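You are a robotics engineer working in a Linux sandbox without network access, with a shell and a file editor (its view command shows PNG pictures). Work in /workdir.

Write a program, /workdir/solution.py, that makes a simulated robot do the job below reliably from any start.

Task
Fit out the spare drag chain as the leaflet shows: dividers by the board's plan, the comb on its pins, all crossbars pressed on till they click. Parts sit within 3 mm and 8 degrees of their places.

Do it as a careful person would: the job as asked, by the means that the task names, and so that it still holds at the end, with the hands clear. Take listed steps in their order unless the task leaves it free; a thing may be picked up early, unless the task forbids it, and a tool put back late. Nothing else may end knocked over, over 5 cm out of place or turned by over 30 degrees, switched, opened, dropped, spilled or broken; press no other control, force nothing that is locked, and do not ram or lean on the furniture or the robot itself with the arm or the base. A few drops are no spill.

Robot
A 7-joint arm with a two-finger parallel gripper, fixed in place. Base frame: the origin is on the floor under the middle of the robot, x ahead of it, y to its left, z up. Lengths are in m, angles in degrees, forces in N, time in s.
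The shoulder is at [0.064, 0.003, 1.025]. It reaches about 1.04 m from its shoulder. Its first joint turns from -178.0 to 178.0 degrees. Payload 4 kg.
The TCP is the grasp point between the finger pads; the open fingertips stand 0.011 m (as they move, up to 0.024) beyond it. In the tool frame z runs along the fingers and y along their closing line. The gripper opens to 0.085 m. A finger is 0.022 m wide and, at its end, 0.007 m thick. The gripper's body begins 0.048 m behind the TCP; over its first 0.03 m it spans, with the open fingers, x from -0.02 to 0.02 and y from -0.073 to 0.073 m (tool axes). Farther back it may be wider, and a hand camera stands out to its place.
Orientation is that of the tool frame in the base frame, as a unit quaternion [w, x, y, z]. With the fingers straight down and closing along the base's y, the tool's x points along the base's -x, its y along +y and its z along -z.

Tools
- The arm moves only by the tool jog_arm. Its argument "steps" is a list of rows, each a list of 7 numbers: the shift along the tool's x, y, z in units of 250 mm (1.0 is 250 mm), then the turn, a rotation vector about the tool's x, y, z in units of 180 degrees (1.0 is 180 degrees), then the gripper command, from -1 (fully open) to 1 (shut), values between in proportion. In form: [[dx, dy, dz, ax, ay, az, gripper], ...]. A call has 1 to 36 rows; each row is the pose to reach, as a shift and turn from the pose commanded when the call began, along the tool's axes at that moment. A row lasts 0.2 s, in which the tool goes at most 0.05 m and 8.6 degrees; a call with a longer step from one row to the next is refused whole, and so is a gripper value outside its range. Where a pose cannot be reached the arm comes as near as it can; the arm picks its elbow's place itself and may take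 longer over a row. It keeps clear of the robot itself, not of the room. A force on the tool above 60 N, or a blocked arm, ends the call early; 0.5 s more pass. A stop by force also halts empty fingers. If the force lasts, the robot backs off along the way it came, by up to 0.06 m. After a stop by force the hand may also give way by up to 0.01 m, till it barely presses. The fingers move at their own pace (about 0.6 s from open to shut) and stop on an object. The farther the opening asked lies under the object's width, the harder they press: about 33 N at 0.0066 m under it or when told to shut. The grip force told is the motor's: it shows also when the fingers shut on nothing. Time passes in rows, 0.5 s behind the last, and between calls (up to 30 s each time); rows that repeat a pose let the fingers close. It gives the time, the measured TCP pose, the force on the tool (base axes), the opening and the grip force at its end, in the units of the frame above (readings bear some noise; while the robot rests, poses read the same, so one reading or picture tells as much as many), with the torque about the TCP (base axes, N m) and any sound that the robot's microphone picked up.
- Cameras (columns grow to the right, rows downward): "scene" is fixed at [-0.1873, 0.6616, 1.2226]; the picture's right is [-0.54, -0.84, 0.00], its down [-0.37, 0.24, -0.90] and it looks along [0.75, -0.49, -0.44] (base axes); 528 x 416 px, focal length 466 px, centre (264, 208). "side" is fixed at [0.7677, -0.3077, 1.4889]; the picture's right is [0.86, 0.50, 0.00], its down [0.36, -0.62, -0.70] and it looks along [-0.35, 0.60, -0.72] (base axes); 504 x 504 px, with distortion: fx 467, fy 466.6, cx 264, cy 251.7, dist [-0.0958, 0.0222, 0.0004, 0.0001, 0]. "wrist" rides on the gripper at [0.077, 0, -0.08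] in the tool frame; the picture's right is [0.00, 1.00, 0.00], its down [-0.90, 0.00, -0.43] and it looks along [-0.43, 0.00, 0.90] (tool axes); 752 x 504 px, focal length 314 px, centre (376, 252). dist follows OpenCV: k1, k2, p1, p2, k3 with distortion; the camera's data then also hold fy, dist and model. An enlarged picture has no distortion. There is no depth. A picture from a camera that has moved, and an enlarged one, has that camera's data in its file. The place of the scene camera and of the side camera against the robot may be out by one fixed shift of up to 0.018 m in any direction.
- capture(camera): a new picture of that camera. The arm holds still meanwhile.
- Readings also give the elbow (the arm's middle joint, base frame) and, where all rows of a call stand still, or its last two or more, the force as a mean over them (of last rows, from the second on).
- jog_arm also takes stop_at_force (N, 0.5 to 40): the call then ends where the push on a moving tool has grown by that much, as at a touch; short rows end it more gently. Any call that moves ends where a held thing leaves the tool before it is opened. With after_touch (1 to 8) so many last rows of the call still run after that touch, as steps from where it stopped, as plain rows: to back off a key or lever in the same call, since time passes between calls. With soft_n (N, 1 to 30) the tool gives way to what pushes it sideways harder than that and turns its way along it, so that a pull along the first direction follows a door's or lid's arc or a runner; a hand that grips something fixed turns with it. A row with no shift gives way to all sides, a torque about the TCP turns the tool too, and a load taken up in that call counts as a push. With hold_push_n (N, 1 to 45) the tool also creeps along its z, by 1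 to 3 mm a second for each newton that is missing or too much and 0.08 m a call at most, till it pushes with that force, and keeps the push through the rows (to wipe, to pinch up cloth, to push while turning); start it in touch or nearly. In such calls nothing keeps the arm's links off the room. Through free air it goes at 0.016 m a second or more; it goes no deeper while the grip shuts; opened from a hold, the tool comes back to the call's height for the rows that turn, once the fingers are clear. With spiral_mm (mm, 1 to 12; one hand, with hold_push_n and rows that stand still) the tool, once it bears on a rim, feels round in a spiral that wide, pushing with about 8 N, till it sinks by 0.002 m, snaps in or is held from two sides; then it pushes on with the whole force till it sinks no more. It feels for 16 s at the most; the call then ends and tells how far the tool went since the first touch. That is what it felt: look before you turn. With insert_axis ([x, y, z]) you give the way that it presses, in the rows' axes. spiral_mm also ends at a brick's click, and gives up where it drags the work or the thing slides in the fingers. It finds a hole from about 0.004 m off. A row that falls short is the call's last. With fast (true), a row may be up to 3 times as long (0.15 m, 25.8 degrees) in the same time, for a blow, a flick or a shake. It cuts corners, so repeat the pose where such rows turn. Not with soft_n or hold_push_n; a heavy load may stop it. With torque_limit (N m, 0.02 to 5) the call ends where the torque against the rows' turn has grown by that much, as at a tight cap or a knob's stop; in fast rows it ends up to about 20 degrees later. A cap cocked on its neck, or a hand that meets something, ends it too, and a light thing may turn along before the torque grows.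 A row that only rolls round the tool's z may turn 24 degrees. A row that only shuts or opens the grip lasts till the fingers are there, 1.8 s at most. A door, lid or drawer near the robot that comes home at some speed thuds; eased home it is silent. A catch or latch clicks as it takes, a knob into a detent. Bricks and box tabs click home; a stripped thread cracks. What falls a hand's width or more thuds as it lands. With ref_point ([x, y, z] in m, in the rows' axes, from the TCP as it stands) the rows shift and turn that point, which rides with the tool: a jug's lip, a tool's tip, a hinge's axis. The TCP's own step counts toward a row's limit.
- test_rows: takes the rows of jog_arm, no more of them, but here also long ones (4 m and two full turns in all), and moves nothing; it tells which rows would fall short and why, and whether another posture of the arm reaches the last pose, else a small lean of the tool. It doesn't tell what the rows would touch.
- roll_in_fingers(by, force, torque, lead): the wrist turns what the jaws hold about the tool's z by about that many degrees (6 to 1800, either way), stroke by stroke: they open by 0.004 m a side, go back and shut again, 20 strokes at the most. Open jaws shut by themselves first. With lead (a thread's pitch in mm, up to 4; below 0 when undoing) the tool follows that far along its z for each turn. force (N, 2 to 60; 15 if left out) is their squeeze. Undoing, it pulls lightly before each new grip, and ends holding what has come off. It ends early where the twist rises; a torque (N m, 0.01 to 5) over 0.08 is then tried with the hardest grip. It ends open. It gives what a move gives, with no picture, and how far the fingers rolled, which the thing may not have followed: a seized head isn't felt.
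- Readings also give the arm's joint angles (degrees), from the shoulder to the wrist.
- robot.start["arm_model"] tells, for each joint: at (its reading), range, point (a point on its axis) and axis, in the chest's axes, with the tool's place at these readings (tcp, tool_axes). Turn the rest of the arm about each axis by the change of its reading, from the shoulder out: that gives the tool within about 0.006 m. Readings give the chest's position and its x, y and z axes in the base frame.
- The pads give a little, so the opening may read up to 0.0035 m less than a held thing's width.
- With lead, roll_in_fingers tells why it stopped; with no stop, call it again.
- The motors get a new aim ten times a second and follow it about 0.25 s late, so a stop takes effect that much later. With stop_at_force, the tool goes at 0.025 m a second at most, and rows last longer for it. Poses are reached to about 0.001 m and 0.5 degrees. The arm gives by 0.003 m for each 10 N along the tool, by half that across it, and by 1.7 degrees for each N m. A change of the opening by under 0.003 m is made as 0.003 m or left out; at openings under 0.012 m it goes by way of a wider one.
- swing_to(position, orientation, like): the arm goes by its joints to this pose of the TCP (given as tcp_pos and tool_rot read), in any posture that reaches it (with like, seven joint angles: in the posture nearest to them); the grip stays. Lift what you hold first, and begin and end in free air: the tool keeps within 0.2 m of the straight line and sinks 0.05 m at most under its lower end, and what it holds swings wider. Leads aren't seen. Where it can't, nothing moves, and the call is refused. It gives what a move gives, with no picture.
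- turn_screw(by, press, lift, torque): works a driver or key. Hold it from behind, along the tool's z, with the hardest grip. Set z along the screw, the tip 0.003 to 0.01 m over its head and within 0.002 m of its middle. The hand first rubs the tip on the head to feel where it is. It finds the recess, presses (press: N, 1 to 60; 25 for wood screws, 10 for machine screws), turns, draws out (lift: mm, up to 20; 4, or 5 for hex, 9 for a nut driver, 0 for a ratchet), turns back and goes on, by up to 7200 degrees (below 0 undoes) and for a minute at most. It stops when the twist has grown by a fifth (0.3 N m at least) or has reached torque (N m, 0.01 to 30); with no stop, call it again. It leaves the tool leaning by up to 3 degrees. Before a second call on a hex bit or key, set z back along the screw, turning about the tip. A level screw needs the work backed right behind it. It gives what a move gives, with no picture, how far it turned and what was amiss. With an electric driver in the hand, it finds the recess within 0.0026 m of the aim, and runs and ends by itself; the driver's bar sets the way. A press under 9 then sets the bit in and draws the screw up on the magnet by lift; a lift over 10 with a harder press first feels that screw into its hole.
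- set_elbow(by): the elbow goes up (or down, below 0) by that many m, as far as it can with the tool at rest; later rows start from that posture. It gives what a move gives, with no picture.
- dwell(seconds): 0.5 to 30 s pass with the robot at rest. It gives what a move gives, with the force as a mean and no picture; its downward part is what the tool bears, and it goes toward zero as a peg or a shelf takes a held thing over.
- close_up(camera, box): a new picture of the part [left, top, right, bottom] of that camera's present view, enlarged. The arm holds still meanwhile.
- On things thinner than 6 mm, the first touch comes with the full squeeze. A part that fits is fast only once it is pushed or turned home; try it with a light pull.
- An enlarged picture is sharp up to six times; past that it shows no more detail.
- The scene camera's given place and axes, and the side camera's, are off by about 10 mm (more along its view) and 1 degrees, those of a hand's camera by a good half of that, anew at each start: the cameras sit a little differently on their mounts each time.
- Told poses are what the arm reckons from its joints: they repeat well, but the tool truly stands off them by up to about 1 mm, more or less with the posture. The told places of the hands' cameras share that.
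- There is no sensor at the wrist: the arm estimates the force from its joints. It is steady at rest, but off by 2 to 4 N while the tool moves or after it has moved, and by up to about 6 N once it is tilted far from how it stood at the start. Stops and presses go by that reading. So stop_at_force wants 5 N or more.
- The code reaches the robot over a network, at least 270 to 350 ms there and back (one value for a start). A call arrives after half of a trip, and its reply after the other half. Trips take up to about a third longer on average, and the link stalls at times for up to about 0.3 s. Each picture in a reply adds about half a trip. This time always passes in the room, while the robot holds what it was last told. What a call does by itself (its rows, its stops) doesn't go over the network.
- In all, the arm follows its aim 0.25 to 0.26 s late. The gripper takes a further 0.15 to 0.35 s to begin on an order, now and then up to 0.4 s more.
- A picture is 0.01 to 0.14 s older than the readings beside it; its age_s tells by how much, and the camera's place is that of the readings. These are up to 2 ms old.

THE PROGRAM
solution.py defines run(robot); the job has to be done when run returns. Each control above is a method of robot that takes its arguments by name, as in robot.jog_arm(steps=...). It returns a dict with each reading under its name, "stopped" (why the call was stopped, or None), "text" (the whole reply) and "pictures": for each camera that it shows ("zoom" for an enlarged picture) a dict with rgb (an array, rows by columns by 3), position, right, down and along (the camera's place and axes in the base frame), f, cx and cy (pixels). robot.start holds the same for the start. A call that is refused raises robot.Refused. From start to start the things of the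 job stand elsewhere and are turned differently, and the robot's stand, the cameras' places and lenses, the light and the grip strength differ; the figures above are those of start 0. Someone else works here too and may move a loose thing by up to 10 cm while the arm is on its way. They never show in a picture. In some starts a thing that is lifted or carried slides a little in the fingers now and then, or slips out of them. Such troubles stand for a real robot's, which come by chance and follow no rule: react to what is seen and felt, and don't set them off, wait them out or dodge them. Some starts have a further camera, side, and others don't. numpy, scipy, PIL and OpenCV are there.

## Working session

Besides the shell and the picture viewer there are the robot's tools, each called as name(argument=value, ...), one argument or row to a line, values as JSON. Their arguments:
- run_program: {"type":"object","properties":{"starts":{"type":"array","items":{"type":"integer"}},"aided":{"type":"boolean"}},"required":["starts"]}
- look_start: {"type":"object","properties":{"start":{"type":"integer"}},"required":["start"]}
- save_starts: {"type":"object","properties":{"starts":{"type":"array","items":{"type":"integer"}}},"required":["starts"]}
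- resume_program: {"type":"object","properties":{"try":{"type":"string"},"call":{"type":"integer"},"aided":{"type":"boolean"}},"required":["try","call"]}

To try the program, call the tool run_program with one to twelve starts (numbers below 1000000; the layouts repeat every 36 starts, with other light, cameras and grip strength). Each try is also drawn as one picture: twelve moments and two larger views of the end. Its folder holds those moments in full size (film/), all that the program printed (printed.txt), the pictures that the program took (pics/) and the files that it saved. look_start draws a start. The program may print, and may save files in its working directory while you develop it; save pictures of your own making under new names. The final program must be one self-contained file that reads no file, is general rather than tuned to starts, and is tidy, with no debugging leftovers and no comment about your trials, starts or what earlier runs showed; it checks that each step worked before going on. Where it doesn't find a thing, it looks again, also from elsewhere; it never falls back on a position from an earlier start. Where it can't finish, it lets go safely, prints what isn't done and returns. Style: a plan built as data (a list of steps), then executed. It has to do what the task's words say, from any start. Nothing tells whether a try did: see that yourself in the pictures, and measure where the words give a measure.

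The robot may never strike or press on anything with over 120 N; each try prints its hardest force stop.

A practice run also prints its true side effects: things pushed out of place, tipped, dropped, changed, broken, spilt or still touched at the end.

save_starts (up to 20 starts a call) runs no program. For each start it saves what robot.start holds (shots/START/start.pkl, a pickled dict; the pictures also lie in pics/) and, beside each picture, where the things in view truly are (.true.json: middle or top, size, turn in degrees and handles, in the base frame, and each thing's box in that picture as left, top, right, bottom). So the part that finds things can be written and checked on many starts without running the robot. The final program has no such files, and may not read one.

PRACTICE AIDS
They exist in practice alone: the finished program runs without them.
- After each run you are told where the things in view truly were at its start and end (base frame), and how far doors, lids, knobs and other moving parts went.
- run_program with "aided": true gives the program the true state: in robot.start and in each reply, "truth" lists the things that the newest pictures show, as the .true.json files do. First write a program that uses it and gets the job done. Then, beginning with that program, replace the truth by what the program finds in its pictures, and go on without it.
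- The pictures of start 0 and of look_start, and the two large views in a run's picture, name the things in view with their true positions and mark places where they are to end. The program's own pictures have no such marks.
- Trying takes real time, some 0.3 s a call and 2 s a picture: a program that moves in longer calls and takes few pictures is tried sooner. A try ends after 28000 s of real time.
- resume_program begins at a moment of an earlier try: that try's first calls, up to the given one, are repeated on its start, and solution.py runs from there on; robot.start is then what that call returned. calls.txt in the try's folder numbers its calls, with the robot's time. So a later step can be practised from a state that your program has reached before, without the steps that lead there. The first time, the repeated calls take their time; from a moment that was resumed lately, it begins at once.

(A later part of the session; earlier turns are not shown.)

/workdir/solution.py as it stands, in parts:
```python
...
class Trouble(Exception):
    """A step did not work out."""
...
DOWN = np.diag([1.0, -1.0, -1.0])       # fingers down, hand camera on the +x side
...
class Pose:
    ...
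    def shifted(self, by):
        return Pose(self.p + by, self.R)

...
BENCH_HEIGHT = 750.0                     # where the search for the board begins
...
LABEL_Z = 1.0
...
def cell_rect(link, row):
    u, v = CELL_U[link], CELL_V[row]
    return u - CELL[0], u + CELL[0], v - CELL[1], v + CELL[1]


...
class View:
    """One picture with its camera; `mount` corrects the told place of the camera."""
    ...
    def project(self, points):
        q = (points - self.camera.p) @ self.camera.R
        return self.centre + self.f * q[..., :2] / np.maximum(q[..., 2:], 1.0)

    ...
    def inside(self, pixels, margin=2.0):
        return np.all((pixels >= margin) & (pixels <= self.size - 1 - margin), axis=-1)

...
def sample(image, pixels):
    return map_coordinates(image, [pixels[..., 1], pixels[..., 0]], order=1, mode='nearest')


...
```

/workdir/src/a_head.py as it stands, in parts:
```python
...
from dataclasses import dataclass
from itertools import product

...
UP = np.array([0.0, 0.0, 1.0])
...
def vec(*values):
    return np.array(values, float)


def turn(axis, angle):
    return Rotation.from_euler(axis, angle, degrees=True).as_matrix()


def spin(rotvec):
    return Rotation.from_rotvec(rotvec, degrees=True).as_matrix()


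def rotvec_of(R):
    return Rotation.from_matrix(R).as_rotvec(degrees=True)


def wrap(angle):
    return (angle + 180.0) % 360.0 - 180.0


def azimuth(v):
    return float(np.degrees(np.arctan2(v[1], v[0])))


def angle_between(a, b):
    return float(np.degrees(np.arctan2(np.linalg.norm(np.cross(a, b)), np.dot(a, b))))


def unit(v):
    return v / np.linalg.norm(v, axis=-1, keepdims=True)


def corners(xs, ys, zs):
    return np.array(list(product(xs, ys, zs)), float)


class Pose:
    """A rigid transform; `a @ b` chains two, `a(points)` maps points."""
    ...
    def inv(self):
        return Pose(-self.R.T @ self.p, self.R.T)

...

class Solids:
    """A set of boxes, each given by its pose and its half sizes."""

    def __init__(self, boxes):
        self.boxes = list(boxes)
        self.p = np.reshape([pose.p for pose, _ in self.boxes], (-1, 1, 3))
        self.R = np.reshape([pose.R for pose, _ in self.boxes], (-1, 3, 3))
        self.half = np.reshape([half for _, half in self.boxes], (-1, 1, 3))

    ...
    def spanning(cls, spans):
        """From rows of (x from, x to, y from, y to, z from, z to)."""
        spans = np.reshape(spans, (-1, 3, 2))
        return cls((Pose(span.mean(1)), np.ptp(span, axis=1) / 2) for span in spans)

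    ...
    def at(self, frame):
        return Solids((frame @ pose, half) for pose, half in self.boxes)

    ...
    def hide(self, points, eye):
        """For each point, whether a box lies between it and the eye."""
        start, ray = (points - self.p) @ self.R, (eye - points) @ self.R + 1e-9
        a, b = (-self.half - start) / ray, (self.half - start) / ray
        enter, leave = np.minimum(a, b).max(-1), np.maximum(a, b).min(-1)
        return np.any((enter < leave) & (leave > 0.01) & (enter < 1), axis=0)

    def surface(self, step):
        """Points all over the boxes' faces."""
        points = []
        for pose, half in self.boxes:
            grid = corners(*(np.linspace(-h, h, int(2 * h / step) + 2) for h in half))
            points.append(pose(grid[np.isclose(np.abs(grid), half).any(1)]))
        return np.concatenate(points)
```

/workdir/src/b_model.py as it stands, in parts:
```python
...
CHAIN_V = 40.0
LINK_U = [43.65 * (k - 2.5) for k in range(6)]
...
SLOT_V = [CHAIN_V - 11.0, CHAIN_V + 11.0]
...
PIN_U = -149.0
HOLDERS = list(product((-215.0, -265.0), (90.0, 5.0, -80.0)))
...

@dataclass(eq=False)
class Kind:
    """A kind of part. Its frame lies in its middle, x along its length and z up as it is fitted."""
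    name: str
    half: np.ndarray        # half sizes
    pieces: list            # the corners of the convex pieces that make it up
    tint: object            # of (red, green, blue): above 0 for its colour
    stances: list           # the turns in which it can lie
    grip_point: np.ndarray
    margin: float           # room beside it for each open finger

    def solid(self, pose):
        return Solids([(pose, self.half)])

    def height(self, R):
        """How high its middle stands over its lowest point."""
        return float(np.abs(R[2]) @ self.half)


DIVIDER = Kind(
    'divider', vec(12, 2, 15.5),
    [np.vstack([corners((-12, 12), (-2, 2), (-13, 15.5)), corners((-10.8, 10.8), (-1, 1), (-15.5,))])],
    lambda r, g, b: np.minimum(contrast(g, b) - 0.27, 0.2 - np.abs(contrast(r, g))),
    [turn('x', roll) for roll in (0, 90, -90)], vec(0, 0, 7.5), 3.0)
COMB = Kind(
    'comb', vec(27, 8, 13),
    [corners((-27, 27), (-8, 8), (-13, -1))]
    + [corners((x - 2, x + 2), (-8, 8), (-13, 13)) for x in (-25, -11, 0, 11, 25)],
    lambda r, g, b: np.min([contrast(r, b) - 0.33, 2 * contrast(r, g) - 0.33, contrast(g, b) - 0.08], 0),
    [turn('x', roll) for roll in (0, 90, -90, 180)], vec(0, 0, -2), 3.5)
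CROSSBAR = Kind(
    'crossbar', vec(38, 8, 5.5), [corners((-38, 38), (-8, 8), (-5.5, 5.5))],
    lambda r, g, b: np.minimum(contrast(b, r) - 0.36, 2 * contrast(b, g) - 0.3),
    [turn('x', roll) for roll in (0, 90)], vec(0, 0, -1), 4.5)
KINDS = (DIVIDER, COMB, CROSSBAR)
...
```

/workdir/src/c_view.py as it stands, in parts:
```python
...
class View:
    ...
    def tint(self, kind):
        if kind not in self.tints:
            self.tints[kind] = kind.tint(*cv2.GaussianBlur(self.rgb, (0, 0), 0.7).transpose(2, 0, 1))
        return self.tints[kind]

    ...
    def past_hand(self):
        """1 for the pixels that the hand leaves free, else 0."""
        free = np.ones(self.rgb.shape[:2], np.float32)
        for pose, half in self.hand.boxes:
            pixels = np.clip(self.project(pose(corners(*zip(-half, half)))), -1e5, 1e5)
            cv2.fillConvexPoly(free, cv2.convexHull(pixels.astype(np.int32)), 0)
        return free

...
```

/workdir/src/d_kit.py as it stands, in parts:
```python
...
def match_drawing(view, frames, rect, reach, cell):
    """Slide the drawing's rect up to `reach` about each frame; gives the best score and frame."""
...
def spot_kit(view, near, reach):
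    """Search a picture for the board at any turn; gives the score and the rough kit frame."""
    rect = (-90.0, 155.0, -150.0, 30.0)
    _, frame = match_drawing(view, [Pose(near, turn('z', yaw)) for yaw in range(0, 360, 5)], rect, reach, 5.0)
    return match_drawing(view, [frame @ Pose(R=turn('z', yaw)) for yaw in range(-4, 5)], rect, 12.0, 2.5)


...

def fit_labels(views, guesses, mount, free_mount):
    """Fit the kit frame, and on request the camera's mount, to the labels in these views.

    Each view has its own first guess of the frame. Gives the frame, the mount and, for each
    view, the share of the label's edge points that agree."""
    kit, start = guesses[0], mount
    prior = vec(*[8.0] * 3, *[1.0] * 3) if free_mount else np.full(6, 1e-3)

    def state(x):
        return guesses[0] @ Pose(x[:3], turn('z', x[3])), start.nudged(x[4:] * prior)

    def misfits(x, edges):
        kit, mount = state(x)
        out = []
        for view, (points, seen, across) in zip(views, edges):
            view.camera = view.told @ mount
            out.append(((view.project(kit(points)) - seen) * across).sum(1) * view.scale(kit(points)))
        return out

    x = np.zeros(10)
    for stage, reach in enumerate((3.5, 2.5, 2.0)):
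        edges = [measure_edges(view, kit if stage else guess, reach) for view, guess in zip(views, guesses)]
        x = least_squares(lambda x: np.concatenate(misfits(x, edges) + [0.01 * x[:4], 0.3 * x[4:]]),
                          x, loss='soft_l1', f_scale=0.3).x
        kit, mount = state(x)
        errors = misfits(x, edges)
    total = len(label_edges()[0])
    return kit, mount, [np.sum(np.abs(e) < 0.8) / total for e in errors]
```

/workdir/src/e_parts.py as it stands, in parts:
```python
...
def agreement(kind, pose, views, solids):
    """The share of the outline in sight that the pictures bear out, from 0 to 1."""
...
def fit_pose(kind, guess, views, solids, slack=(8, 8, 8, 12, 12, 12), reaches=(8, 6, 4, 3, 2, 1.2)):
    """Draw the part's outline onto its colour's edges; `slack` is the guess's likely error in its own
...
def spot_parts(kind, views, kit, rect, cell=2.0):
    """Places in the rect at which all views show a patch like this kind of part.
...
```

View /workdir/pics/t5.png

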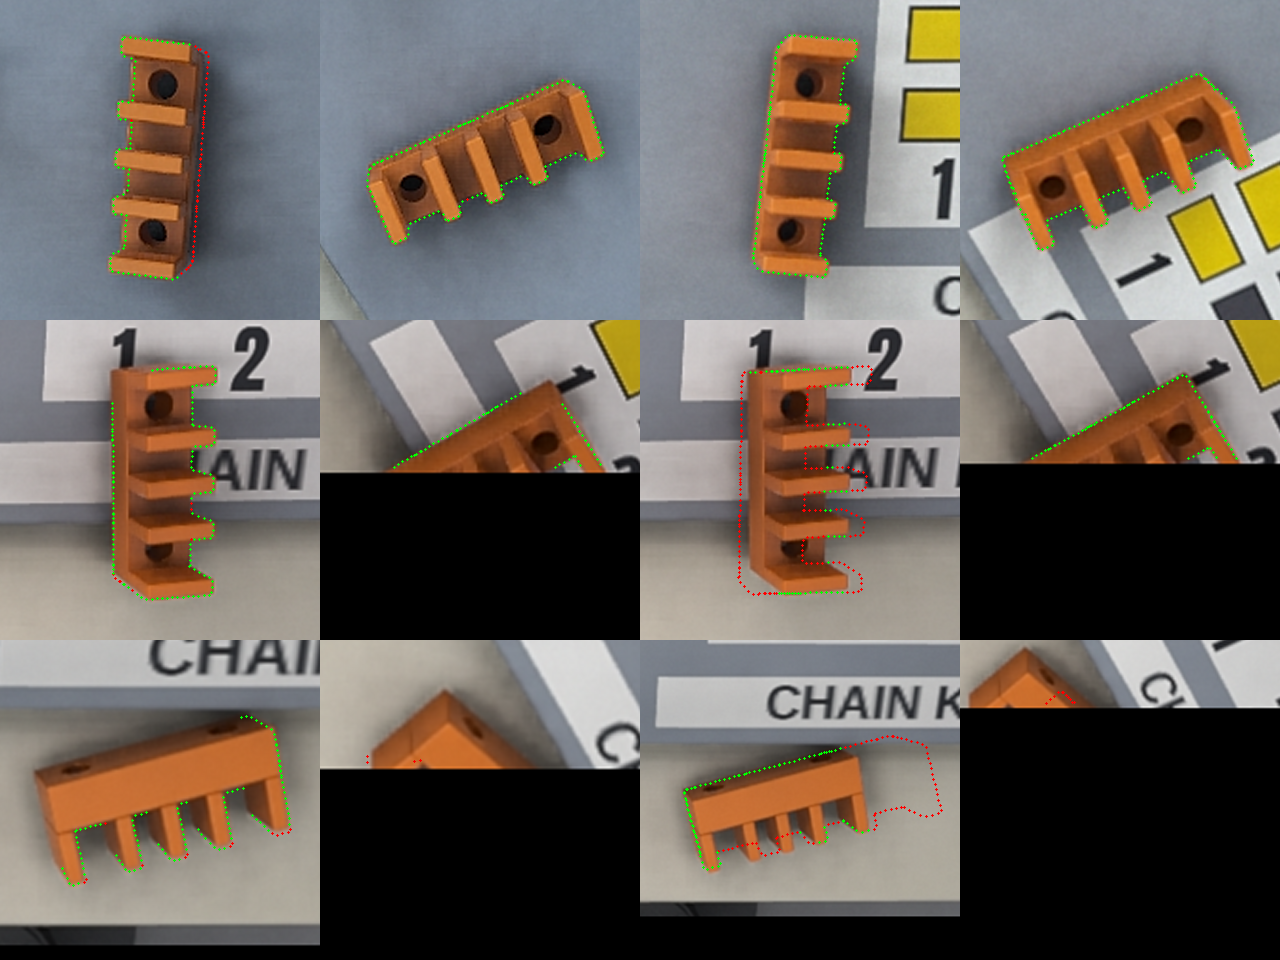

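```bash
cd /workdir; python3 - <<'E'
s=open('src/b_model.py').read()
s=s.replace('''    margin: float           # room beside it for each open finger
''','''    quarter_turns: tuple    # how far it must be rolled to fall onto its next face
''').replace("vec(0, 0, 7.5), 3.0)","vec(0, 0, 7.5), ())").replace("vec(0, 0, -2), 3.5)","vec(0, 0, -2), (90, 75))").replace("vec(0, 0, -1), 4.5)","vec(0, 0, -1), (90, 75, 65))")
s=s.replace('''@dataclass(eq=False)
class Part:
    kind: Kind
    pose: Pose
''','''@dataclass(eq=False)
class Part:
    kind: Kind
    pose: Pose
    failures: int = 0


@dataclass(eq=False)
class Seat:
    """A place for a part in the kit frame; it sinks `depth` into it, or is merely laid down."""
    kind: Kind
    pose: Pose
    depth: float = 0.0


ACROSS = turn('z', 90)
HOLDER_SEATS = [Seat(DIVIDER, Pose((u, v, 15.4)), 7.0) for u, v in HOLDERS]
SLOT_SEATS = {(link, row): Seat(DIVIDER, Pose((LINK_U[link], SLOT_V[row], 29.2)), 6.1)
              for link, row in product(range(6), range(2))}
COMB_SEAT = Seat(COMB, Pose((PIN_U, CHAIN_V, 29.0), ACROSS), 16.0)
NOTCH_SEATS = [Seat(CROSSBAR, Pose((u, CHAIN_V, 52.3), ACROSS), 4.7) for u in LINK_U]
''')
open('src/b_model.py','w').write(s)
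E
cat > src/f_hand.py <<'E'


# ---------------------------------------------------------------- the hand

CAMERA_IN_TOOL = Pose((77.0, 0.0, -80.7), turn('y', -25.5))
FULL_OPENING = 85.0
HAND_BODY = Solids.spanning([
    (-24, 24, -77, 77, -80, -22), (-42, 42, -42, 42, -160, -66), (-61, -38, -22, 22, -140, -84),
    (60, 106, -22, 22, -120, -69), (30, 86, -50, 50, -210, -86), (-55, 55, -55, 55, -340, -150)]).surface(14.0)


def tip_reach(opening):
    """How far the fingertips stand beyond the TCP; they swing on 57 mm links."""
    return 23.7 - 0.91 * (57.15 - np.sqrt(57.15 ** 2 - (opening / 2 - 5) ** 2))


def fingers(narrow, wide):
    """The room that the fingers take up between two openings: tips, shafts, links and knuckles."""
    tip, spans = tip_reach(narrow), []
    for half_width, thickness, z0, z1 in ((11, 7, tip - 6.5, tip), (11, 13.5, tip - 37, tip - 6.5),
                                          (15, 28, -28, tip - 35), (19, 60 - 0.35 * wide, -70, -25)):
        spans += [(-half_width, half_width, narrow / 2, wide / 2 + thickness, z0, z1),
                  (-half_width, half_width, -wide / 2 - thickness, -narrow / 2, z0, z1)]
    return Solids.spanning(spans)


@lru_cache(maxsize=None)
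def finger_points(narrow, wide):
    boxes = fingers(narrow, wide).boxes
    return np.vstack([Solids(boxes[:4]).surface(4.0), Solids(boxes[4:6]).surface(8.0)])


@dataclass
class Grasp:
    tool: Pose              # in the part's frame
    width: float
    opening: float          # on the way in

    @property
    def release(self):
        return self.width + 6.0


def pad_area(kind, grasp):
    """The mm2 of the part's side that a pad covers."""
    tip = tip_reach(grasp.width)
    pad = grasp.tool(corners(np.arange(-10.5, 11), (0,), np.arange(tip - 25.5, tip)))
    return int(np.all(np.abs(pad) <= kind.half, axis=1).sum())


def all_grasps(kind):
    """The deepest grasps across the part's width and by its ends, from all round, each with its cost."""
    for axis, sign, pitch, room in product((1, 0), (1, -1), range(-180, 180, 5), (6.0, 2.5)):
        y = sign * np.eye(3)[axis]
        z = spin(pitch * y) @ -UP
        width = 2 * kind.half[axis]
        tool = Pose(kind.grip_point + (5.5 - tip_reach(width)) * z, np.column_stack([np.cross(y, z), y, z]))
        yield Grasp(tool, width, min(width + 2 * room, FULL_OPENING)), 1.5 * (axis == 0) + 2.0 * (room < 3)
E
cat > src/g_arm.py <<'E'


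# ---------------------------------------------------------------- the arm

class Arm:
    """Moves in absolute poses, and knows what the arm can reach."""

    def __init__(self, robot):
        self.robot = robot
        self.opening = FULL_OPENING
        self.read(robot.start)
        self.aim = self.tool
        model = robot.start['arm_model']
        joints = 1000 * np.array(model['point'])
        self.shoulder = vec(*joints[0][:2], joints[1][2]) + 1000 * np.array(robot.start['chest position'])
        self.upper_arm = np.linalg.norm(joints[3] - joints[1])
        self.forearm = np.linalg.norm(joints[5] - joints[3])
        self.hand = np.linalg.norm(1000 * np.array(model['tcp']) - joints[5])

    def read(self, reply):
        w, x, y, z = reply['tool_rot']
        self.tool = Pose(1000 * np.array(reply['tcp_pos']), Rotation.from_quat([x, y, z, w]).as_matrix())
        self.width = 1000 * reply['width']
        self.force = np.array(reply['contact_force'], float)
        self.heard = str(reply.get('heard', ''))

    def bearing(self, point):
        return azimuth(point - self.shoulder)

    def heading(self, pose):
        """The side on which the hand camera stands; 0 is away from the robot."""
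        level = pose.R[:, 0] + np.cross(UP, pose.R[:, 1])
        return wrap(azimuth(level) - self.bearing(pose.p))

    def strain(self, pose):
        """0 for an easy pose, 1 and more for one at or past the arm's limits."""
        to_wrist = pose.p - self.hand * pose.R[:, 2] - self.shoulder
        span = np.linalg.norm(to_wrist)
        stretch = (span / (self.upper_arm + self.forearm) - 0.93) / 0.05
        if stretch >= 1:
            return stretch
        lift = np.arccos(np.clip((self.upper_arm ** 2 + span ** 2 - self.forearm ** 2)
                                 / (2 * self.upper_arm * span), -1, 1))
        side = unit(np.cross(to_wrist, UP))
        forearm = to_wrist - spin(np.degrees(lift) * side) @ to_wrist * self.upper_arm / span
        bend = angle_between(forearm, pose.R[:, 2]) * np.sign(np.cross(pose.R[:, 2], forearm) @ side)
        return max(0.0, stretch, (330 - span) / 60, (30 - bend) / 18, (bend - 100) / 12,
                   (abs(self.heading(pose)) - 120) / 35)

    def swing(self, goal):
        """Go by the joints into the plain elbow-up posture."""
        x, y, z, w = Rotation.from_matrix(goal.R).as_quat().tolist()
        like = [self.bearing(goal.p), 20.0, 0.0, 80.0, 0.0, 70.0, self.heading(goal)]
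        self.read(self.robot.swing_to(position=(goal.p / 1000).tolist(), orientation=[w, x, y, z], like=like))
        self.aim = self.tool

    def path(self, start, goal, pace=45.0):
        """Poses for the rows from start to goal; the wrist never rolls through its end stop."""
        roll = self.heading(goal) - self.heading(start) + wrap(self.bearing(goal.p) - self.bearing(start.p))
        lean = rotvec_of((turn('z', roll) @ start.R).T @ goal.R)
        count = int(max(np.linalg.norm(goal.p - start.p) / pace, (abs(roll) + np.linalg.norm(lean)) / 8)) + 1
        return [Pose(start.p + t * (goal.p - start.p), turn('z', t * roll) @ start.R @ spin(t * lean))
                for t in np.arange(1, count + 1) / count]

    def follow(self, poses, pushing=False, **options):
        """Run through the poses; False if the arm was stopped or fell short.

        In free air the measured pose then serves as the aim; while pushing, the two differ."""
        grip = float(np.clip(1 - 2 * self.opening / FULL_OPENING, -1, 1))
        for first in range(0, len(poses), 30):
            chunk = poses[first:first + 30]
            steps = [self.aim.inv() @ pose for pose in chunk]
            rows = [[*(step.p / 250).tolist(), *(rotvec_of(step.R) / 180).tolist(), grip] for step in steps]
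            reply = self.robot.jog_arm(steps=rows, **options)
            self.read(reply)
            if reply['stopped'] or 'out of reach' in reply['text']:
                self.aim = self.tool
                return False
            self.aim = chunk[-1]
        if not pushing:
            self.aim = self.tool
        return True

    def go(self, goal, pace=45.0, **options):
        return self.follow(self.path(self.aim, goal, pace) + [goal], **options)

    def settle_at(self, goal, pace=45.0, **options):
        """Go there and take out what is left of the error."""
        arrived = self.go(goal, pace, **options)
        for _ in range(2):
            if arrived and (np.linalg.norm(self.tool.p - goal.p) > 0.35 or misalignment(self.tool, goal) > 0.4):
                arrived = self.go(goal)
        return arrived

    def set_opening(self, opening):
        """Open or shut the fingers, and wait till they stand still."""
        self.opening = opening
        for _ in range(3):
            before = self.width
            self.follow([self.aim] * 3)
            if abs(self.width - before) < 0.3 or abs(self.width - opening) < 1.5:
                break
E
python3 - <<'E'
s=open('/workdir/src/a_head.py').read()
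s=s.replace("from itertools import product","from functools import lru_cache\nfrom itertools import product")
s=s.replace('''class Solids:''','''def misalignment(a, b):
    return float(np.linalg.norm(rotvec_of(a.R.T @ b.R)))


def lean_of(tool):
    return angle_between(tool.R[:, 2], -UP)


class Solids:''')
open('/workdir/src/a_head.py','w').write(s)
E
```

```text
(no output)
```

```bash
cd /workdir; python3 - <<'E'
s=open('src/f_hand.py').read()
s=s.replace('''CAMERA_IN_TOOL = Pose((77.0, 0.0, -80.7), turn('y', -25.5))
''','').replace("(-24, 24, -77, 77, -80, -22)","(-24, 24, -77, 77, -90, -44)")
s=s.replace('''    for half_width, thickness, z0, z1 in ((11, 7, tip - 6.5, tip), (11, 13.5, tip - 37, tip - 6.5),
                                          (15, 28, -28, tip - 35), (19, 60 - 0.35 * wide, -70, -25)):
''','''    for half_width, thickness, z0, z1 in ((11, 7, tip - 6.5, tip), (11, 13.5, tip - 38, tip - 6.5),
                                          (15, 33, tip - 58, tip - 38), (19, 50 - 0.2 * wide, -70, tip - 58)):
''').replace("Solids(boxes[4:6]).surface(8.0)","Solids(boxes[4:]).surface(8.0)")
open('src/f_hand.py','w').write(s)
s=open('src/d_kit.py').read()
s+='''

def read_cells(views, kit):
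    """The plan's cells: True for yellow, False for dark, None where a part hides the cell."""
    cells = {}
    for cell in product(range(6), range(2)):
        u0, u1, v0, v1 = cell_rect(*cell)
        points = kit(corners(np.linspace(u0 + 2, u1 - 2, 12), np.linspace(v0 + 2, v1 - 2, 6), (LABEL_Z,)))
        yellow = dark = 0
        for view in views:
            pixels = view.project(points)
            bare = view.inside(pixels) & (sample(view.past_hand(), pixels) > 0.99)
            for kind in (COMB, CROSSBAR):
                bare &= sample(cv2.dilate(view.tint(kind), np.ones((5, 5))), pixels) < 0
            tinted = sample(view.tint(DIVIDER), pixels) > 0
            yellow, dark = yellow + np.sum(bare & tinted), dark + np.sum(bare & ~tinted)
        cells[cell] = yellow > dark if abs(yellow - dark) > 15 + 0.4 * (yellow + dark) else None
    return cells
'''
open('src/d_kit.py','w').write(s)
s=open('src/e_parts.py').read()
s+='''

def best_fit(kind, guesses, views, solids):
    """The best of the fits from these guesses, and its agreement."""
    fits = [fit_pose(kind, guess, views, solids) for guess in guesses]
    return max(fits, key=lambda fit: fit[1])


def is_solid(kind, pose, views):
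    """Whether the colour fills the middle too, as that of two printed cells does not."""
    middles = [(view, view.project(pose.p)[None]) for view in views]
    return any(view.inside(pixel)[0] and sample(view.tint(kind), pixel)[0] > 0 for view, pixel in middles)


def is_claimed(pose, parts, views):
    """Whether one of these parts already accounts for the patch of colour at this pose."""
    solids = Solids((part.pose, part.kind.half) for part in parts)
    return any(solids.hide((2 * pose.p - view.camera.p)[None], view.camera.p)[0]
               for view in views if view.inside(view.project(pose.p)))
'''
open('src/e_parts.py','w').write(s)
E
cat > src/h_bench.py <<'E'


# ---------------------------------------------------------------- moving about and looking

SEARCH_HEIGHT = 1110.0      # of the TCP, above all that stands on the bench
SURVEY_TARGETS = ((-190, -70), (30, 0), (250, -70), (270, 90))


class Bench:
    """What is known of the bench, and the moves and looks that keep it known."""

    def __init__(self, robot):
        self.robot, self.arm = robot, Arm(robot)
        self.start_view = View(robot.start['pictures']['wrist'])
        self.eye = self.arm.tool.inv() @ self.start_view.told
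        self.mount = Pose()
        self.kit = None
        self.loose = []
        self.fitted = {}
        self.held = self.grasp = None

    def obstacles(self, without=None):
        parts = [part for part in self.loose + list(self.fitted.values()) if part not in (without, self.held)]
        return KIT_SOLIDS.at(self.kit) + Solids((part.pose, part.kind.half) for part in parts)

    def clearance(self, tool, solids, narrow, wide, load=np.empty((0, 3))):
        points = tool(np.vstack([finger_points(narrow, wide), HAND_BODY, load]))
        return solids.gap(points[points[:, 2] < self.kit.p[2] + 90])

    def intrusion(self, tool):
        """How deep the hand's body reaches into the room where the leaflet may stand."""
        return max(0.0, -LEAFLET.at(self.kit).gap(tool(HAND_BODY)))

    def travel(self, goal):
        """Go up as far as is needed, across, and down to the goal."""
        arm, solids = self.arm, self.obstacles()
        narrow, wide = sorted((round(arm.width), round(self.grasp.width if self.held else arm.opening)))
        load = self.held.kind.solid(self.grasp.tool.inv()).surface(6.0) if self.held else np.empty((0, 3))
        allowed = max(self.intrusion(arm.aim), self.intrusion(goal)) + 1
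        for lift in (0, 10, 20, 35, 50, 75, 100, 140):
            up, over = (Pose((*end.p[:2], max(arm.aim.p[2], goal.p[2]) + lift), end.R) for end in (arm.aim, goal))
            if all(self.clearance(pose, solids, narrow, wide, load) > 12 and self.intrusion(pose) <= allowed
                   for pose in arm.path(up, over, 15.0)):
                break
        poses = arm.path(arm.aim, up) + [up] + arm.path(up, over) + [over] + arm.path(over, goal, 25.0) + [goal]
        if not arm.follow(poses):
            self.check_hold()
            if not arm.go(goal, stop_at_force=15):
                raise Trouble('the arm did not get there')

    def check_hold(self):
        if self.held and self.arm.width < 0.5 * self.grasp.width:
            part, self.held = self.held, None
            self.loose.remove(part)
            raise Trouble(f'a {part.kind.name} slipped out of the fingers')

    def picture(self, target=None, radius=None):
        """From where the hand stands: all that it sees, or enlarged to `radius` round the target."""
        whole = self.start_view
        middle, half = whole.size / 2, whole.size / 2
        if target is not None:
            seen = (self.arm.tool @ self.eye @ self.mount).inv()(target)
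            half = half * np.clip(radius * whole.f / seen[2] / half[1], 1 / 6, 1)
            middle = np.clip(whole.centre + whole.f * seen[:2] / seen[2], half, whole.size - half)
        reply = self.robot.close_up(camera='wrist', box=[*(middle - half).tolist(), *(middle + half).tolist()])
        width = max(self.arm.width, 0.0)
        return View(reply['pictures']['zoom'], self.mount, fingers(width, width).at(self.arm.tool))

    def viewpoint(self, target, distance, sight, heading):
        """The tool pose from which the target is seen along `sight`, well above the fingertips."""
        line = self.eye.R @ unit(vec(0, -0.22, 1))
        R = turn('z', self.arm.bearing(target) + heading) @ DOWN
        for wanted in (-UP, sight):
            axis = np.cross(R @ line, wanted)
            R = spin(axis / (np.linalg.norm(axis) + 1e-12) * angle_between(R @ line, wanted)) @ R
        return Pose(target - distance * sight - R @ self.eye.p, R)

    def look(self, target, distance, slant, radius=None, heading=None):
        """Picture the target from above, moved aside by `slant` times the distance if the arm can."""
        heading = self.arm.heading(self.arm.aim) if heading is None else heading
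        outward = turn('z', self.arm.bearing(target))[:, 0]
        options = []
        for side, inward, farther in product(range(-120, 121, 15), (0, 0.2, 0.4, 0.7, -0.2), (0, 40)):
            tool = self.viewpoint(target, distance + farther, unit(inward * outward - slant - UP), side)
            strain = self.arm.strain(tool)
            if strain < 0.9:
                options.append((3 * strain ** 2 + 5 * abs(inward) + abs(side - heading) / 100 + farther / 40, tool))
        solids, best = self.obstacles(), (np.inf, None)
        for cost, tool in sorted(options, key=lambda option: option[0]):
            if cost < best[0] and self.clearance(tool, solids, 0, FULL_OPENING) > 15:
                best = min(best, (cost + self.intrusion(tool) / 4, tool), key=lambda option: option[0])
        if best[1] is None:
            raise Trouble('there is no place to look from')
        self.travel(best[1])
        return self.picture(target, radius) if radius else self.picture()

    def two_views(self, pose, radius):
        """Close pictures of a part from either side, a little toward its ends."""
        slant = turn('z', azimuth(pose.R[:, 0])) @ vec(0.2, 0.33, 0)
        if (self.arm.tool(self.eye.p) - pose.p) @ slant < 0:
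            slant = -slant
        return [self.look(pose.p, 190.0, side * slant, radius) for side in (1, -1)]

    def rise(self):
        self.arm.go(Pose((*self.arm.aim.p[:2], max(self.arm.aim.p[2], SEARCH_HEIGHT)), self.arm.aim.R))

    def spot_board(self, first):
        """Look down from high up, at this bearing and then to its sides, till the board shows."""
        self.rise()
        for offset, pitch in product((0, 40, -40, 80, -80), (-20, -40)):
            R = turn('z', wrap(first + offset))
            place = self.arm.shoulder * (1, 1, 0) + R @ vec(430, 0, SEARCH_HEIGHT)
            self.arm.swing(Pose(place, R @ turn('y', pitch) @ DOWN))
            view = self.picture()
            height = self.kit.p[2] if self.kit else BENCH_HEIGHT
            score, kit = spot_kit(view, vec(*view.camera.p[:2], height), 500)
            if score > 0.55:
                return kit
        raise Trouble('the board is not to be seen')

    def locate_board(self, bearing):
        """Fit the kit frame, and the hand camera's mount with it, to pictures of the labels."""
        self.kit = self.spot_board(bearing)
        views, guesses = [], []
        for u, heading, slant in ((-30, 0, -0.1), (40, 75, 0.1), (110, 0, 0.3), (40, -75, -0.3)):
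            outward = turn('z', self.arm.bearing(self.kit.p))[:, 0]
            view = self.look(self.kit((u, -85, 0)), 240.0, slant * outward, 140.0, heading)
            frames = [self.kit @ Pose(R=turn('z', yaw)) for yaw in range(-2, 3)]
            views.append(view)
            guesses.append(match_drawing(view, frames, (-70, 150, -150, -35), 25, 1.0)[1])
        self.kit, self.mount, _ = fit_labels(views, guesses, self.mount)
        wide = self.wide_views()
        self.kit, self.mount, shares = fit_labels(views + wide, [self.kit] * len(views + wide), self.mount)
        if np.median(shares[:len(views)]) < 0.5:
            raise Trouble("the board's labels are not where they seemed to be")
        return views, wide

    def wide_views(self):
        return [self.look(self.kit((u, v, 0)), 380.0, np.zeros(3), heading=0) for u, v in SURVEY_TARGETS]

    def survey(self, kinds, views):
        """Renew the list of loose parts of these kinds; dividers in their holders stay on it."""
        self.loose = [part for part in self.loose
                      if part.kind not in kinds or part is self.held or self.in_holder(part)]
        for kind in kinds:
            for guesses in spot_parts(kind, views, self.kit, SURROUNDINGS):
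                known = [part for part in self.loose + list(self.fitted.values()) if part.kind is kind]
                if not is_claimed(guesses[0], known, views):
                    pose, merit = best_fit(kind, guesses, views, self.obstacles())
                    if merit > 0.5 and is_solid(kind, pose, views) and not is_claimed(pose, known, views):
                        self.loose.append(Part(kind, pose))

    def in_holder(self, part):
        return any(np.linalg.norm(self.kit(seat.pose.p) - part.pose.p) < 4 for seat in HOLDER_SEATS)

    def inspect(self, part):
        """Measure a loose part's pose from close by; False if it is not there."""
        kind = part.kind
        others = [other for other in self.loose + list(self.fitted.values())
                  if other.kind is kind and other is not part]
        for _ in range(3):
            views, solids = self.two_views(part.pose, kind.half[0] + 22), self.obstacles(part)
            u, v, _ = self.kit.inv()(part.pose.p)
            guesses = [part.pose]
            for place in spot_parts(kind, views, self.kit, (u - 70, u + 70, v - 70, v + 70)):
                if not is_claimed(place[0], others, views):
                    guesses += place
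                    break
            pose, merit = best_fit(kind, guesses, views, solids)
            if merit < 0.4 or not is_solid(kind, pose, views):
                return False
            shift, part.pose = np.linalg.norm(pose.p - part.pose.p), pose
            if shift < 15 and merit > 0.6:
                return True
        return False
E
python3 - <<'E'
s=open('/workdir/src/d_kit.py').read()
s=s.replace('''def fit_labels(views, guesses, mount, free_mount):
    """Fit the kit frame, and on request the camera's mount, to the labels in these views.''','''def fit_labels(views, guesses, mount):
    """Fit the kit frame and the camera's mount to the labels in these views.''')
s=s.replace("prior = vec(*[8.0] * 3, *[1.0] * 3) if free_mount else np.full(6, 1e-3)","prior = vec(8, 8, 8, 1, 1, 1)")
open('/workdir/src/d_kit.py','w').write(s)
E
cat > src/i_job.py <<'E'


# ---------------------------------------------------------------- handling the parts

MAX_ATTEMPTS = 8
MAX_PRESS = 34.0            # N
FEEL_ROUND = ((0, 0), (0, 0), (1.8, 0), (-1.8, 0), (0, 1.8), (0, -1.8), (3.6, 0), (-3.6, 0))
FREE_PATCHES = ((-130, -85), (215, -75), (235, 50), (40, -85))
HALF_TURN = Pose(R=turn('z', 180))


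class Job(Bench):
    """The steps of the job. Each one checks its result and raises Trouble if it cannot get it."""

    def __init__(self, robot):
        super().__init__(robot)
        self.clicks_before = 0

    def get_bearings(self):
        """Find the board and the parts; gives the cells of the plan that take a divider."""
        hints = [spot_kit(View(picture), vec(300, 0, BENCH_HEIGHT), 750)
                 for picture in self.robot.start['pictures'].values()]
        score, hint = max(hints, key=lambda hint: hint[0])
        close, wide = self.locate_board(self.arm.bearing(hint((40, -80, 0)) if score > 0.5 else self.arm.tool.p))
        self.loose = [Part(DIVIDER, self.kit @ seat.pose) for seat in HOLDER_SEATS]
        self.survey((COMB, CROSSBAR), wide)
        cells = read_cells(close, self.kit)
        return [cell for cell, yellow in cells.items() if yellow]

    # -- choosing a grasp

    def effort(self, tool):
        strain = self.arm.strain(tool)
        return (lean_of(tool) / 25) ** 2 + 3 * strain ** 2 if strain < 1 else np.inf

    def choose_grasp(self, part, seats, max_lean):
        """The cheapest grasp that works both where the part lies and at one of the (seat, cost) pairs.

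        Gives the grasp, the seat and the part's pose in it, or None."""
        goals = [(seat, self.kit @ seat.pose @ way, cost) for seat, cost in seats for way in (Pose(), HALF_TURN)]
        options = []
        for grasp, cost in all_grasps(part.kind):
            if lean_of(part.pose @ grasp.tool) < 62:
                cost += self.effort(part.pose @ grasp.tool)
                options += [(cost + extra + self.effort(goal @ grasp.tool), grasp, seat, goal)
                            for seat, goal, extra in goals
                            if cost < np.inf and goal.R[2] @ grasp.tool.R[:, 2] < -np.cos(np.radians(max_lean))]
        solids, best, least = self.obstacles(part), None, np.inf
        for cost, grasp, seat, goal in sorted(options, key=lambda option: option[0])[:400]:
            if cost >= least:
                break
            grasp = self.backed_off(part, grasp, goal, solids)
            if grasp:
                cost += 100 / pad_area(part.kind, grasp)
                cost += sum(self.intrusion(pose @ grasp.tool) for pose in (part.pose, goal)) / 5
                if cost < least:
                    best, least = (grasp, seat, goal), cost
        return best

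    def backed_off(self, part, grasp, goal, solids):
        """The grasp, drawn back till the hand is clear at both ends of the move; None if it never is."""
        while pad_area(part.kind, grasp) >= 6:
            gap = min(self.clearance(part.pose @ grasp.tool, solids, grasp.width, grasp.opening),
                      self.clearance(goal @ grasp.tool, solids, grasp.width, grasp.release))
            if gap > 1.2:
                return grasp
            grasp = Grasp(grasp.tool @ Pose((0, 0, gap - 1.4)), grasp.width, grasp.opening)
        return None

    def free_patches(self, part):
        solids = Solids((other.pose, other.kind.half) for other in self.loose if other is not part)
        ring = np.array([turn('z', angle) @ vec(radius, 0, 5) for angle in range(0, 360, 20) for radius in (0, 25, 45)])
        return sorted(FREE_PATCHES, key=lambda patch: -min(solids.gap(self.kit(ring + (*patch, 0))), 25))[:2]

    def resting_places(self, part):
        """(seat, cost) pairs at which to lay the part down, best a quarter turn nearer to upright."""
        kind = part.kind
        roll = 90 * round(azimuth(part.pose.R[2, ::-1]) / 90)
        rolls = [(roll, 12.0)]
        if abs(roll) == 90:
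            rolls += [(roll - np.sign(roll) * by, (90 - by) / 12) for by in kind.quarter_turns]
        elif roll:
            rolls += [(side * (180 - by), (90 - by) / 12) for by in kind.quarter_turns[:2] for side in (1, -1)]
        seats = [(seat, 0.0) for seat in HOLDER_SEATS if kind is DIVIDER and not any(
            np.linalg.norm(self.kit(seat.pose.p) - other.pose.p) < 25 for other in self.loose if other is not part)]
        for patch, (roll, cost), yaw in product(self.free_patches(part), rolls, range(0, 360, 30)):
            R = turn('z', yaw) @ turn('x', roll)
            seats.append((Seat(kind, Pose((*patch, kind.height(R)), R)), cost))
        return seats

    # -- single moves

    def pick(self, part, grasp):
        arm, tool = self.arm, part.pose @ grasp.tool
        away = unit(UP - tool.R[2, 1] * tool.R[:, 1])
        above = tool.shifted((2 * part.kind.height(part.pose.R) + 22) * away)
        arm.opening = grasp.opening
        self.travel(above)
        view = self.picture(part.pose.p, part.kind.half[0] + 15)
        pose, merit = fit_pose(part.kind, part.pose, [view], self.obstacles(part),
                               (1, 1, 0.3, 0.5, 0.5, 1), (2.5, 1.5))
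        if merit < 0.45:
            raise Trouble(f'the {part.kind.name} is no longer where it was')
        tool = Pose(tool.p + (pose.p - part.pose.p) * (1, 1, 0), tool.R)
        arm.settle_at(tool.shifted((2 * part.kind.height(part.pose.R) + 3) * away), 15.0)
        if not arm.go(tool, 5.0, stop_at_force=9):
            arm.go(above, 15.0)
            raise Trouble(f'the fingers met something beside the {part.kind.name}')
        arm.set_opening(0.0)
        if not -3.6 < arm.width - grasp.width < 2.5 or arm.width < 2:
            arm.set_opening(grasp.opening)
            arm.go(above, 15.0)
            raise Trouble(f'the fingers did not close on the {part.kind.name}')
        self.held, self.grasp = part, grasp
        self.clicks_before = arm.clicks
        arm.go(arm.aim.shifted(22 * UP), 8.0)
        self.check_hold()

    def measure_hold(self):
        """See how the part sits in the fingers now; the pads leave it free in their plane only."""
        self.check_hold()
        kind, believed = self.held.kind, self.arm.tool @ self.grasp.tool.inv()
        view = self.picture(believed.p, kind.half[0] + 14)
        pinched = np.abs(self.grasp.tool.R[:, 1])
        slack = np.concatenate([3.0 - 2.5 * pinched, 0.5 + 4.0 * pinched])
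        pose, merit = fit_pose(kind, believed, [view], Solids([]), slack, (8, 5, 3, 2, 1.2, 1.0))
        if merit > 0.5:
            self.grasp = Grasp(pose.inv() @ self.arm.tool, self.grasp.width, self.grasp.opening)

    def release(self):
        arm, part = self.arm, self.held
        arm.follow([arm.tool], pushing=False)
        part.pose, self.held = arm.tool @ self.grasp.tool.inv(), None
        arm.set_opening(self.grasp.release)
        away = unit(UP - arm.tool.R[2, 1] * arm.tool.R[:, 1])
        arm.go(arm.aim.shifted(35 * away), 12.0)

    def place(self, seat, goal):
        """Lower the held part into the seat, feeling round if it lands on the rim, and let go."""
        arm = self.arm
        for offset in FEEL_ROUND:
            hover = (goal @ self.grasp.tool).shifted((seat.depth + 14) * UP)
            self.travel(hover) if np.linalg.norm(hover.p - arm.aim.p) > 30 else arm.go(hover, 10.0)
            self.measure_hold()
            tool = (goal @ self.grasp.tool).shifted(self.kit.R @ vec(*offset, 0))
            if (self.clearance(tool, self.obstacles(), self.grasp.width, self.grasp.release) < -1.0
                    or arm.strain(tool) > 1.1):
                raise Trouble(f'the {seat.kind.name} has shifted too far in the fingers')
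            arm.settle_at(tool.shifted((seat.depth + 4) * UP), 10.0)
            arm.go(tool.shifted(-3.5 * UP), 2.0, pushing=True, stop_at_force=9)
            self.check_hold()
            if arm.tool.p[2] - tool.p[2] < 2.8 or not seat.depth:
                return self.release()
            arm.go(arm.aim.shifted((seat.depth + 6) * UP), 10.0)
        raise Trouble(f'the {seat.kind.name} does not go into its place')

    def let_go(self):
        """Lay whatever is held down gently on a free patch of the board."""
        if self.held and self.arm.width >= 0.5 * self.grasp.width:
            self.arm.go(self.arm.aim.shifted(25 * UP), 10.0)
            pose = self.arm.tool @ self.grasp.tool.inv()
            rest = self.kit((*self.free_patches(self.held)[0], self.held.kind.height(pose.R)))
            tool = self.arm.tool.shifted(rest - pose.p)
            self.travel(tool.shifted(20 * UP))
            self.arm.go(tool.shifted(-3 * UP), 4.0, pushing=True, stop_at_force=8)
            self.release()
        self.held = None

    # -- the steps

    def fetch(self, kind, seat):
        """The loose part of this kind that is to go next, freshly measured."""
        for _ in range(3):
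            spare = [part for part in self.loose if part.kind is kind]
            for part in sorted(spare, key=lambda part: (
                    part.failures, np.linalg.norm(part.pose.p - self.kit(seat.pose.p)))):
                if self.inspect(part):
                    return part
                self.loose.remove(part)
            self.survey((kind,), self.wide_views())
        raise Trouble(f'no loose {kind.name} is to be seen')

    def is_seated(self, part, seat, views):
        goal = self.kit @ seat.pose
        pose, merit = fit_pose(part.kind, goal, views, self.obstacles(part), (3, 3, 3, 5, 5, 5), (4, 3, 2, 1.2))
        if merit > 0.5:
            part.pose = pose
        return merit > 0.5 and np.linalg.norm(pose.p - goal.p) < 2.5 and misalignment(pose, goal) < 6.5

    def fit(self, seat):
        """Bring a part into the seat, turning it over first if it lies wrongly."""
        kind, reason = seat.kind, None
        for _ in range(MAX_ATTEMPTS):
            part = self.fetch(kind, seat)
            try:
                move = (self.choose_grasp(part, [(seat, 0.0)], 32.0)
                        or self.choose_grasp(part, self.resting_places(part), 62.0))
                if not move:
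                    raise Trouble(f'the {kind.name} cannot be gripped where it lies')
                grasp, target, goal = move
                self.pick(part, grasp)
                self.place(target, goal)
                if target is seat:
                    if not self.is_seated(part, seat, self.two_views(goal, kind.half[0] + 15)):
                        raise Trouble(f'the {kind.name} does not sit right')
                    self.loose.remove(part)
                    self.fitted[seat] = part
                    return
            except Trouble as trouble:
                reason = trouble
                print(f'Trying again: {trouble}.')
                part.failures += 1
                self.let_go()
        raise Trouble(reason or f'the {kind.name} could not be turned upright')

    def press(self, seat):
        """Push the crossbar down with the shut fingertips, harder step by step, till it clicks."""
        arm, bar = self.arm, self.fitted[seat]
        top = bar.pose.p + (CROSSBAR.half[2] + tip_reach(0)) * UP
        tool = min((Pose(top, self.kit.R @ turn('z', yaw) @ DOWN) for yaw in (0, 90, 180, 270)),
                   key=lambda tool: self.effort(tool) + self.intrusion(tool) / 5
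                   + abs(arm.heading(tool) - arm.heading(arm.aim)) / 200)
        arm.opening = 0.0
        self.travel(tool.shifted(15 * UP))
        arm.settle_at(tool.shifted(4 * UP), 10.0)
        at_rest = arm.force[2]
        for depth in np.arange(8.0, 27.0, 2.5):
            if arm.clicks > self.clicks_before or arm.force[2] - at_rest > MAX_PRESS:
                break
            arm.go(tool.shifted(-depth * UP), 3.0, pushing=True)
        arm.go(tool.shifted(25 * UP), 8.0)
        if arm.clicks == self.clicks_before:
            raise Trouble('the crossbar does not click')
E
cat > src/z_run.py <<'E'


# ---------------------------------------------------------------- the plan

@dataclass
class Step:
    text: str
    action: object
    seat: Seat


def make_plan(cells):
    """The leaflet's steps, in its order, for the cells that the board's plan marks."""
    plan = [Step(f"divider in link {link + 1}, {('near', 'far')[row]} slot", Job.fit, SLOT_SEATS[link, row])
            for link, row in sorted(cells)]
    plan.append(Step('comb on its pins', Job.fit, COMB_SEAT))
    for link, seat in enumerate(NOTCH_SEATS):
        plan.append(Step(f'crossbar laid on link {link + 1}', Job.fit, seat))
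        plan.append(Step(f'crossbar of link {link + 1} pressed till it clicks', Job.press, seat))
    return plan


def run(robot):
    job = Job(robot)
    plan = make_plan(job.get_bearings())
    try:
        while plan:
            plan[0].action(job, plan[0].seat)
            print('Done:', plan.pop(0).text)
    except (Trouble, robot.Refused) as trouble:
        print(f'Stopped, because {trouble}. Not done:', '; '.join(step.text for step in plan))
        job.let_go()
    job.rise()
E
python3 - <<'E'
s=open('/workdir/src/g_arm.py').read()
s=s.replace("        self.heard = str(reply.get('heard', ''))\n","        self.clicks += any(sound in str(reply.get('heard')) for sound in ('snap', 'click'))\n").replace("        self.opening = FULL_OPENING\n","        self.opening = FULL_OPENING\n        self.clicks = 0\n")
open('/workdir/src/g_arm.py','w').write(s)
E
cat > dev/hook.py <<'E'


# ======== development logging (not part of the final program)
import pickle as _pk, time as _tm, traceback as _tb
_LOG = open('log.txt', 'w'); _VIEWS = []; _J = [None]; _T = [0.0]; _N = [0]; _TRUTH = []
np.set_printoptions(suppress=True, linewidth=200, precision=2)
def _log(*a): print(f'[{_N[0]} {_T[0]:.0f}s]', *a, file=_LOG, flush=True)
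def _d(pose):
    j = _J[0]; q = j.kit.inv() @ pose if j and j.kit else pose
    return f'{q.p.round(1)} yaw {azimuth(q.R[:,0]):.1f} pitch {np.degrees(np.arcsin(np.clip(q.R[2,0],-1,1))):.1f} roll {azimuth(q.R[2,::-1]):.1f}'
def _tr(kind, p):
    c = [t for t in _TRUTH if kind.name in t['name']]
    if not c: return ''
    t = min(c, key=lambda t: np.linalg.norm(1000 * np.array(t['centre']) - p)); k = _J[0].kit
    return f" |true-est {((1000*np.array(t['centre'])-p)@k.R).round(1)} yaw {wrap(t['yaw']-azimuth(k.R[:,0])):.0f} tilt {t['tilt']}"
class _Robot:
    def __init__(s, r): s._r = r; s.start = r.start; s.Refused = r.Refused
    def __getattr__(s, n):
        f = getattr(s._r, n)
        def g(**k):
            o = f(**k); _N[0] += 1; _T[0] = o.get('time_s', _T[0]); s.last = o
            if 'truth' in o and n == 'close_up': _TRUTH[:] = o['truth']
            if o.get('stopped') or 'out of reach' in o['text'] or o.get('heard'):
                _log('  !', n, o.get('stopped'), 'REACH' if 'out of reach' in o['text'] else '', o.get('heard'), 'F', np.round(o.get('contact_force'), 1), 'w', o.get('width'), 'J', np.round(o.get('joint angles')))
            return o
        return g
def _wrap(owner, name, after=None, before=None):
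    f = getattr(owner, name) if owner else globals()[name]
    def g(*a, **k):
        m = before(*a, **k) if before else None
        r = f(*a, **k)
        if after: after(r, m, *a, **k)
        return r
    setattr(owner, name, g) if owner else globals().__setitem__(name, g)
def _pp(p): return (p.p, p.R)
def _pic(v, m, j, *a, **k):
    v.n = _N[0]
    _VIEWS.append(dict(n=_N[0], tool=_pp(j.arm.tool), width=j.arm.width, mount=_pp(j.mount), kit=j.kit and _pp(j.kit), truth=list(_TRUTH)))
_CALLS = []
def _fit(r, m, kind, guess, views, solids, *a):
    _CALLS.append(dict(kind=kind.name, guess=_pp(guess), views=[v.n for v in views], solids=[(_pp(p), h) for p, h in solids.boxes], args=a, pose=_pp(r[0]), merit=r[1], by=_tb.extract_stack()[-3].name))
    if _CALLS[-1]['by'] in ('pick', 'measure_hold', 'is_seated'):
        q = guess.inv() @ r[0]
        _log('   ', _CALLS[-1]['by'], kind.name, q.p.round(1), rotvec_of(q.R).round(1), f'merit {r[1]:.2f}', _tr(kind, r[0].p))
_wrap(Bench, 'picture', _pic); _wrap(None, 'fit_pose', _fit)
_wrap(None, 'fit_labels', lambda r, m, *a: _log('labels', r[0].p.round(1), round(azimuth(r[0].R[:, 0]), 2), r[1].p.round(1), rotvec_of(r[1].R), np.round(r[2], 2)))
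_wrap(None, 'read_cells', lambda r, m, *a: _log('cells', ''.join({True: 'Y', False: '.', None: '?'}[v] for v in r.values())))
_wrap(Bench, 'survey', lambda r, m, j, kinds, v: [_log('  survey', p.kind.name, _d(p.pose), _tr(p.kind, p.pose.p)) for p in j.loose if p.kind in kinds])
_wrap(Bench, 'inspect', lambda r, m, j, p: _log('inspect', r, p.kind.name, _d(p.pose), [round(c['merit'], 2) for c in _CALLS[m:]], _tr(p.kind, p.pose.p)), lambda *a: len(_CALLS))
def _cg(r, m, j, p, seats, lean):
    if not r: return _log('    grasp none', round(_tm.process_time() - m, 1))
    g, seat, goal = r; a, b = p.pose @ g.tool, goal @ g.tool
    _log(f'    grasp w {g.width}/{g.opening} pad {pad_area(p.kind, g)} lean {lean_of(a):.0f}/{lean_of(b):.0f} head {j.arm.heading(a):.0f}/{j.arm.heading(b):.0f} strain {j.arm.strain(a):.1f}/{j.arm.strain(b):.1f} intr {j.intrusion(a):.0f}/{j.intrusion(b):.0f} to {_d(goal)} cpu {_tm.process_time() - m:.1f}')
_wrap(Job, 'choose_grasp', _cg, lambda *a: _tm.process_time())
_wrap(Job, 'pick', lambda r, m, j, *a: _log('    picked w', j.arm.width, 'J', np.round(j.robot.last['joint angles'])))
def _go(r, m, arm, goal, *a, **k):
    if k.get('pushing'): _log('    push: over aim', ((arm.tool.p - goal.p) @ _J[0].kit.R).round(1), 'F', (arm.force @ _J[0].kit.R).round(1))
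_wrap(Arm, 'go', _go)
_wrap(Job, '__init__', lambda r, m, j, *a: _J.__setitem__(0, j))
_wrap(Trouble, '__init__', lambda r, m, t, *a: _log('TROUBLE', *a))
_run, _print = run, print
def print(*a, **k):
    if k or not str(a[0]).startswith('Done'): _print(*a, **k)
    else: _log(*a)
def run(robot):
    try: _run(_Robot(robot))
    finally:
        _log('end cpu', round(_tm.process_time()))
        _pk.dump((_VIEWS, _CALLS), open('dev.pkl', 'wb'))
E
cat > build.sh <<'E'
cat src/[a-z]_*.py > final.py; if [ "$1" = final ]; then cp final.py solution.py; else cat final.py dev/hook.py $@ > solution.py; fi; python3 -c "import ast;ast.parse(open('solution.py').read())"
E
sh build.sh; cd /tmp && python3 -c "
exec(open('/workdir/solution.py').read()); print(len(HAND_BODY),len(finger_points(16,28)))"
```

```text
1592 1232
```

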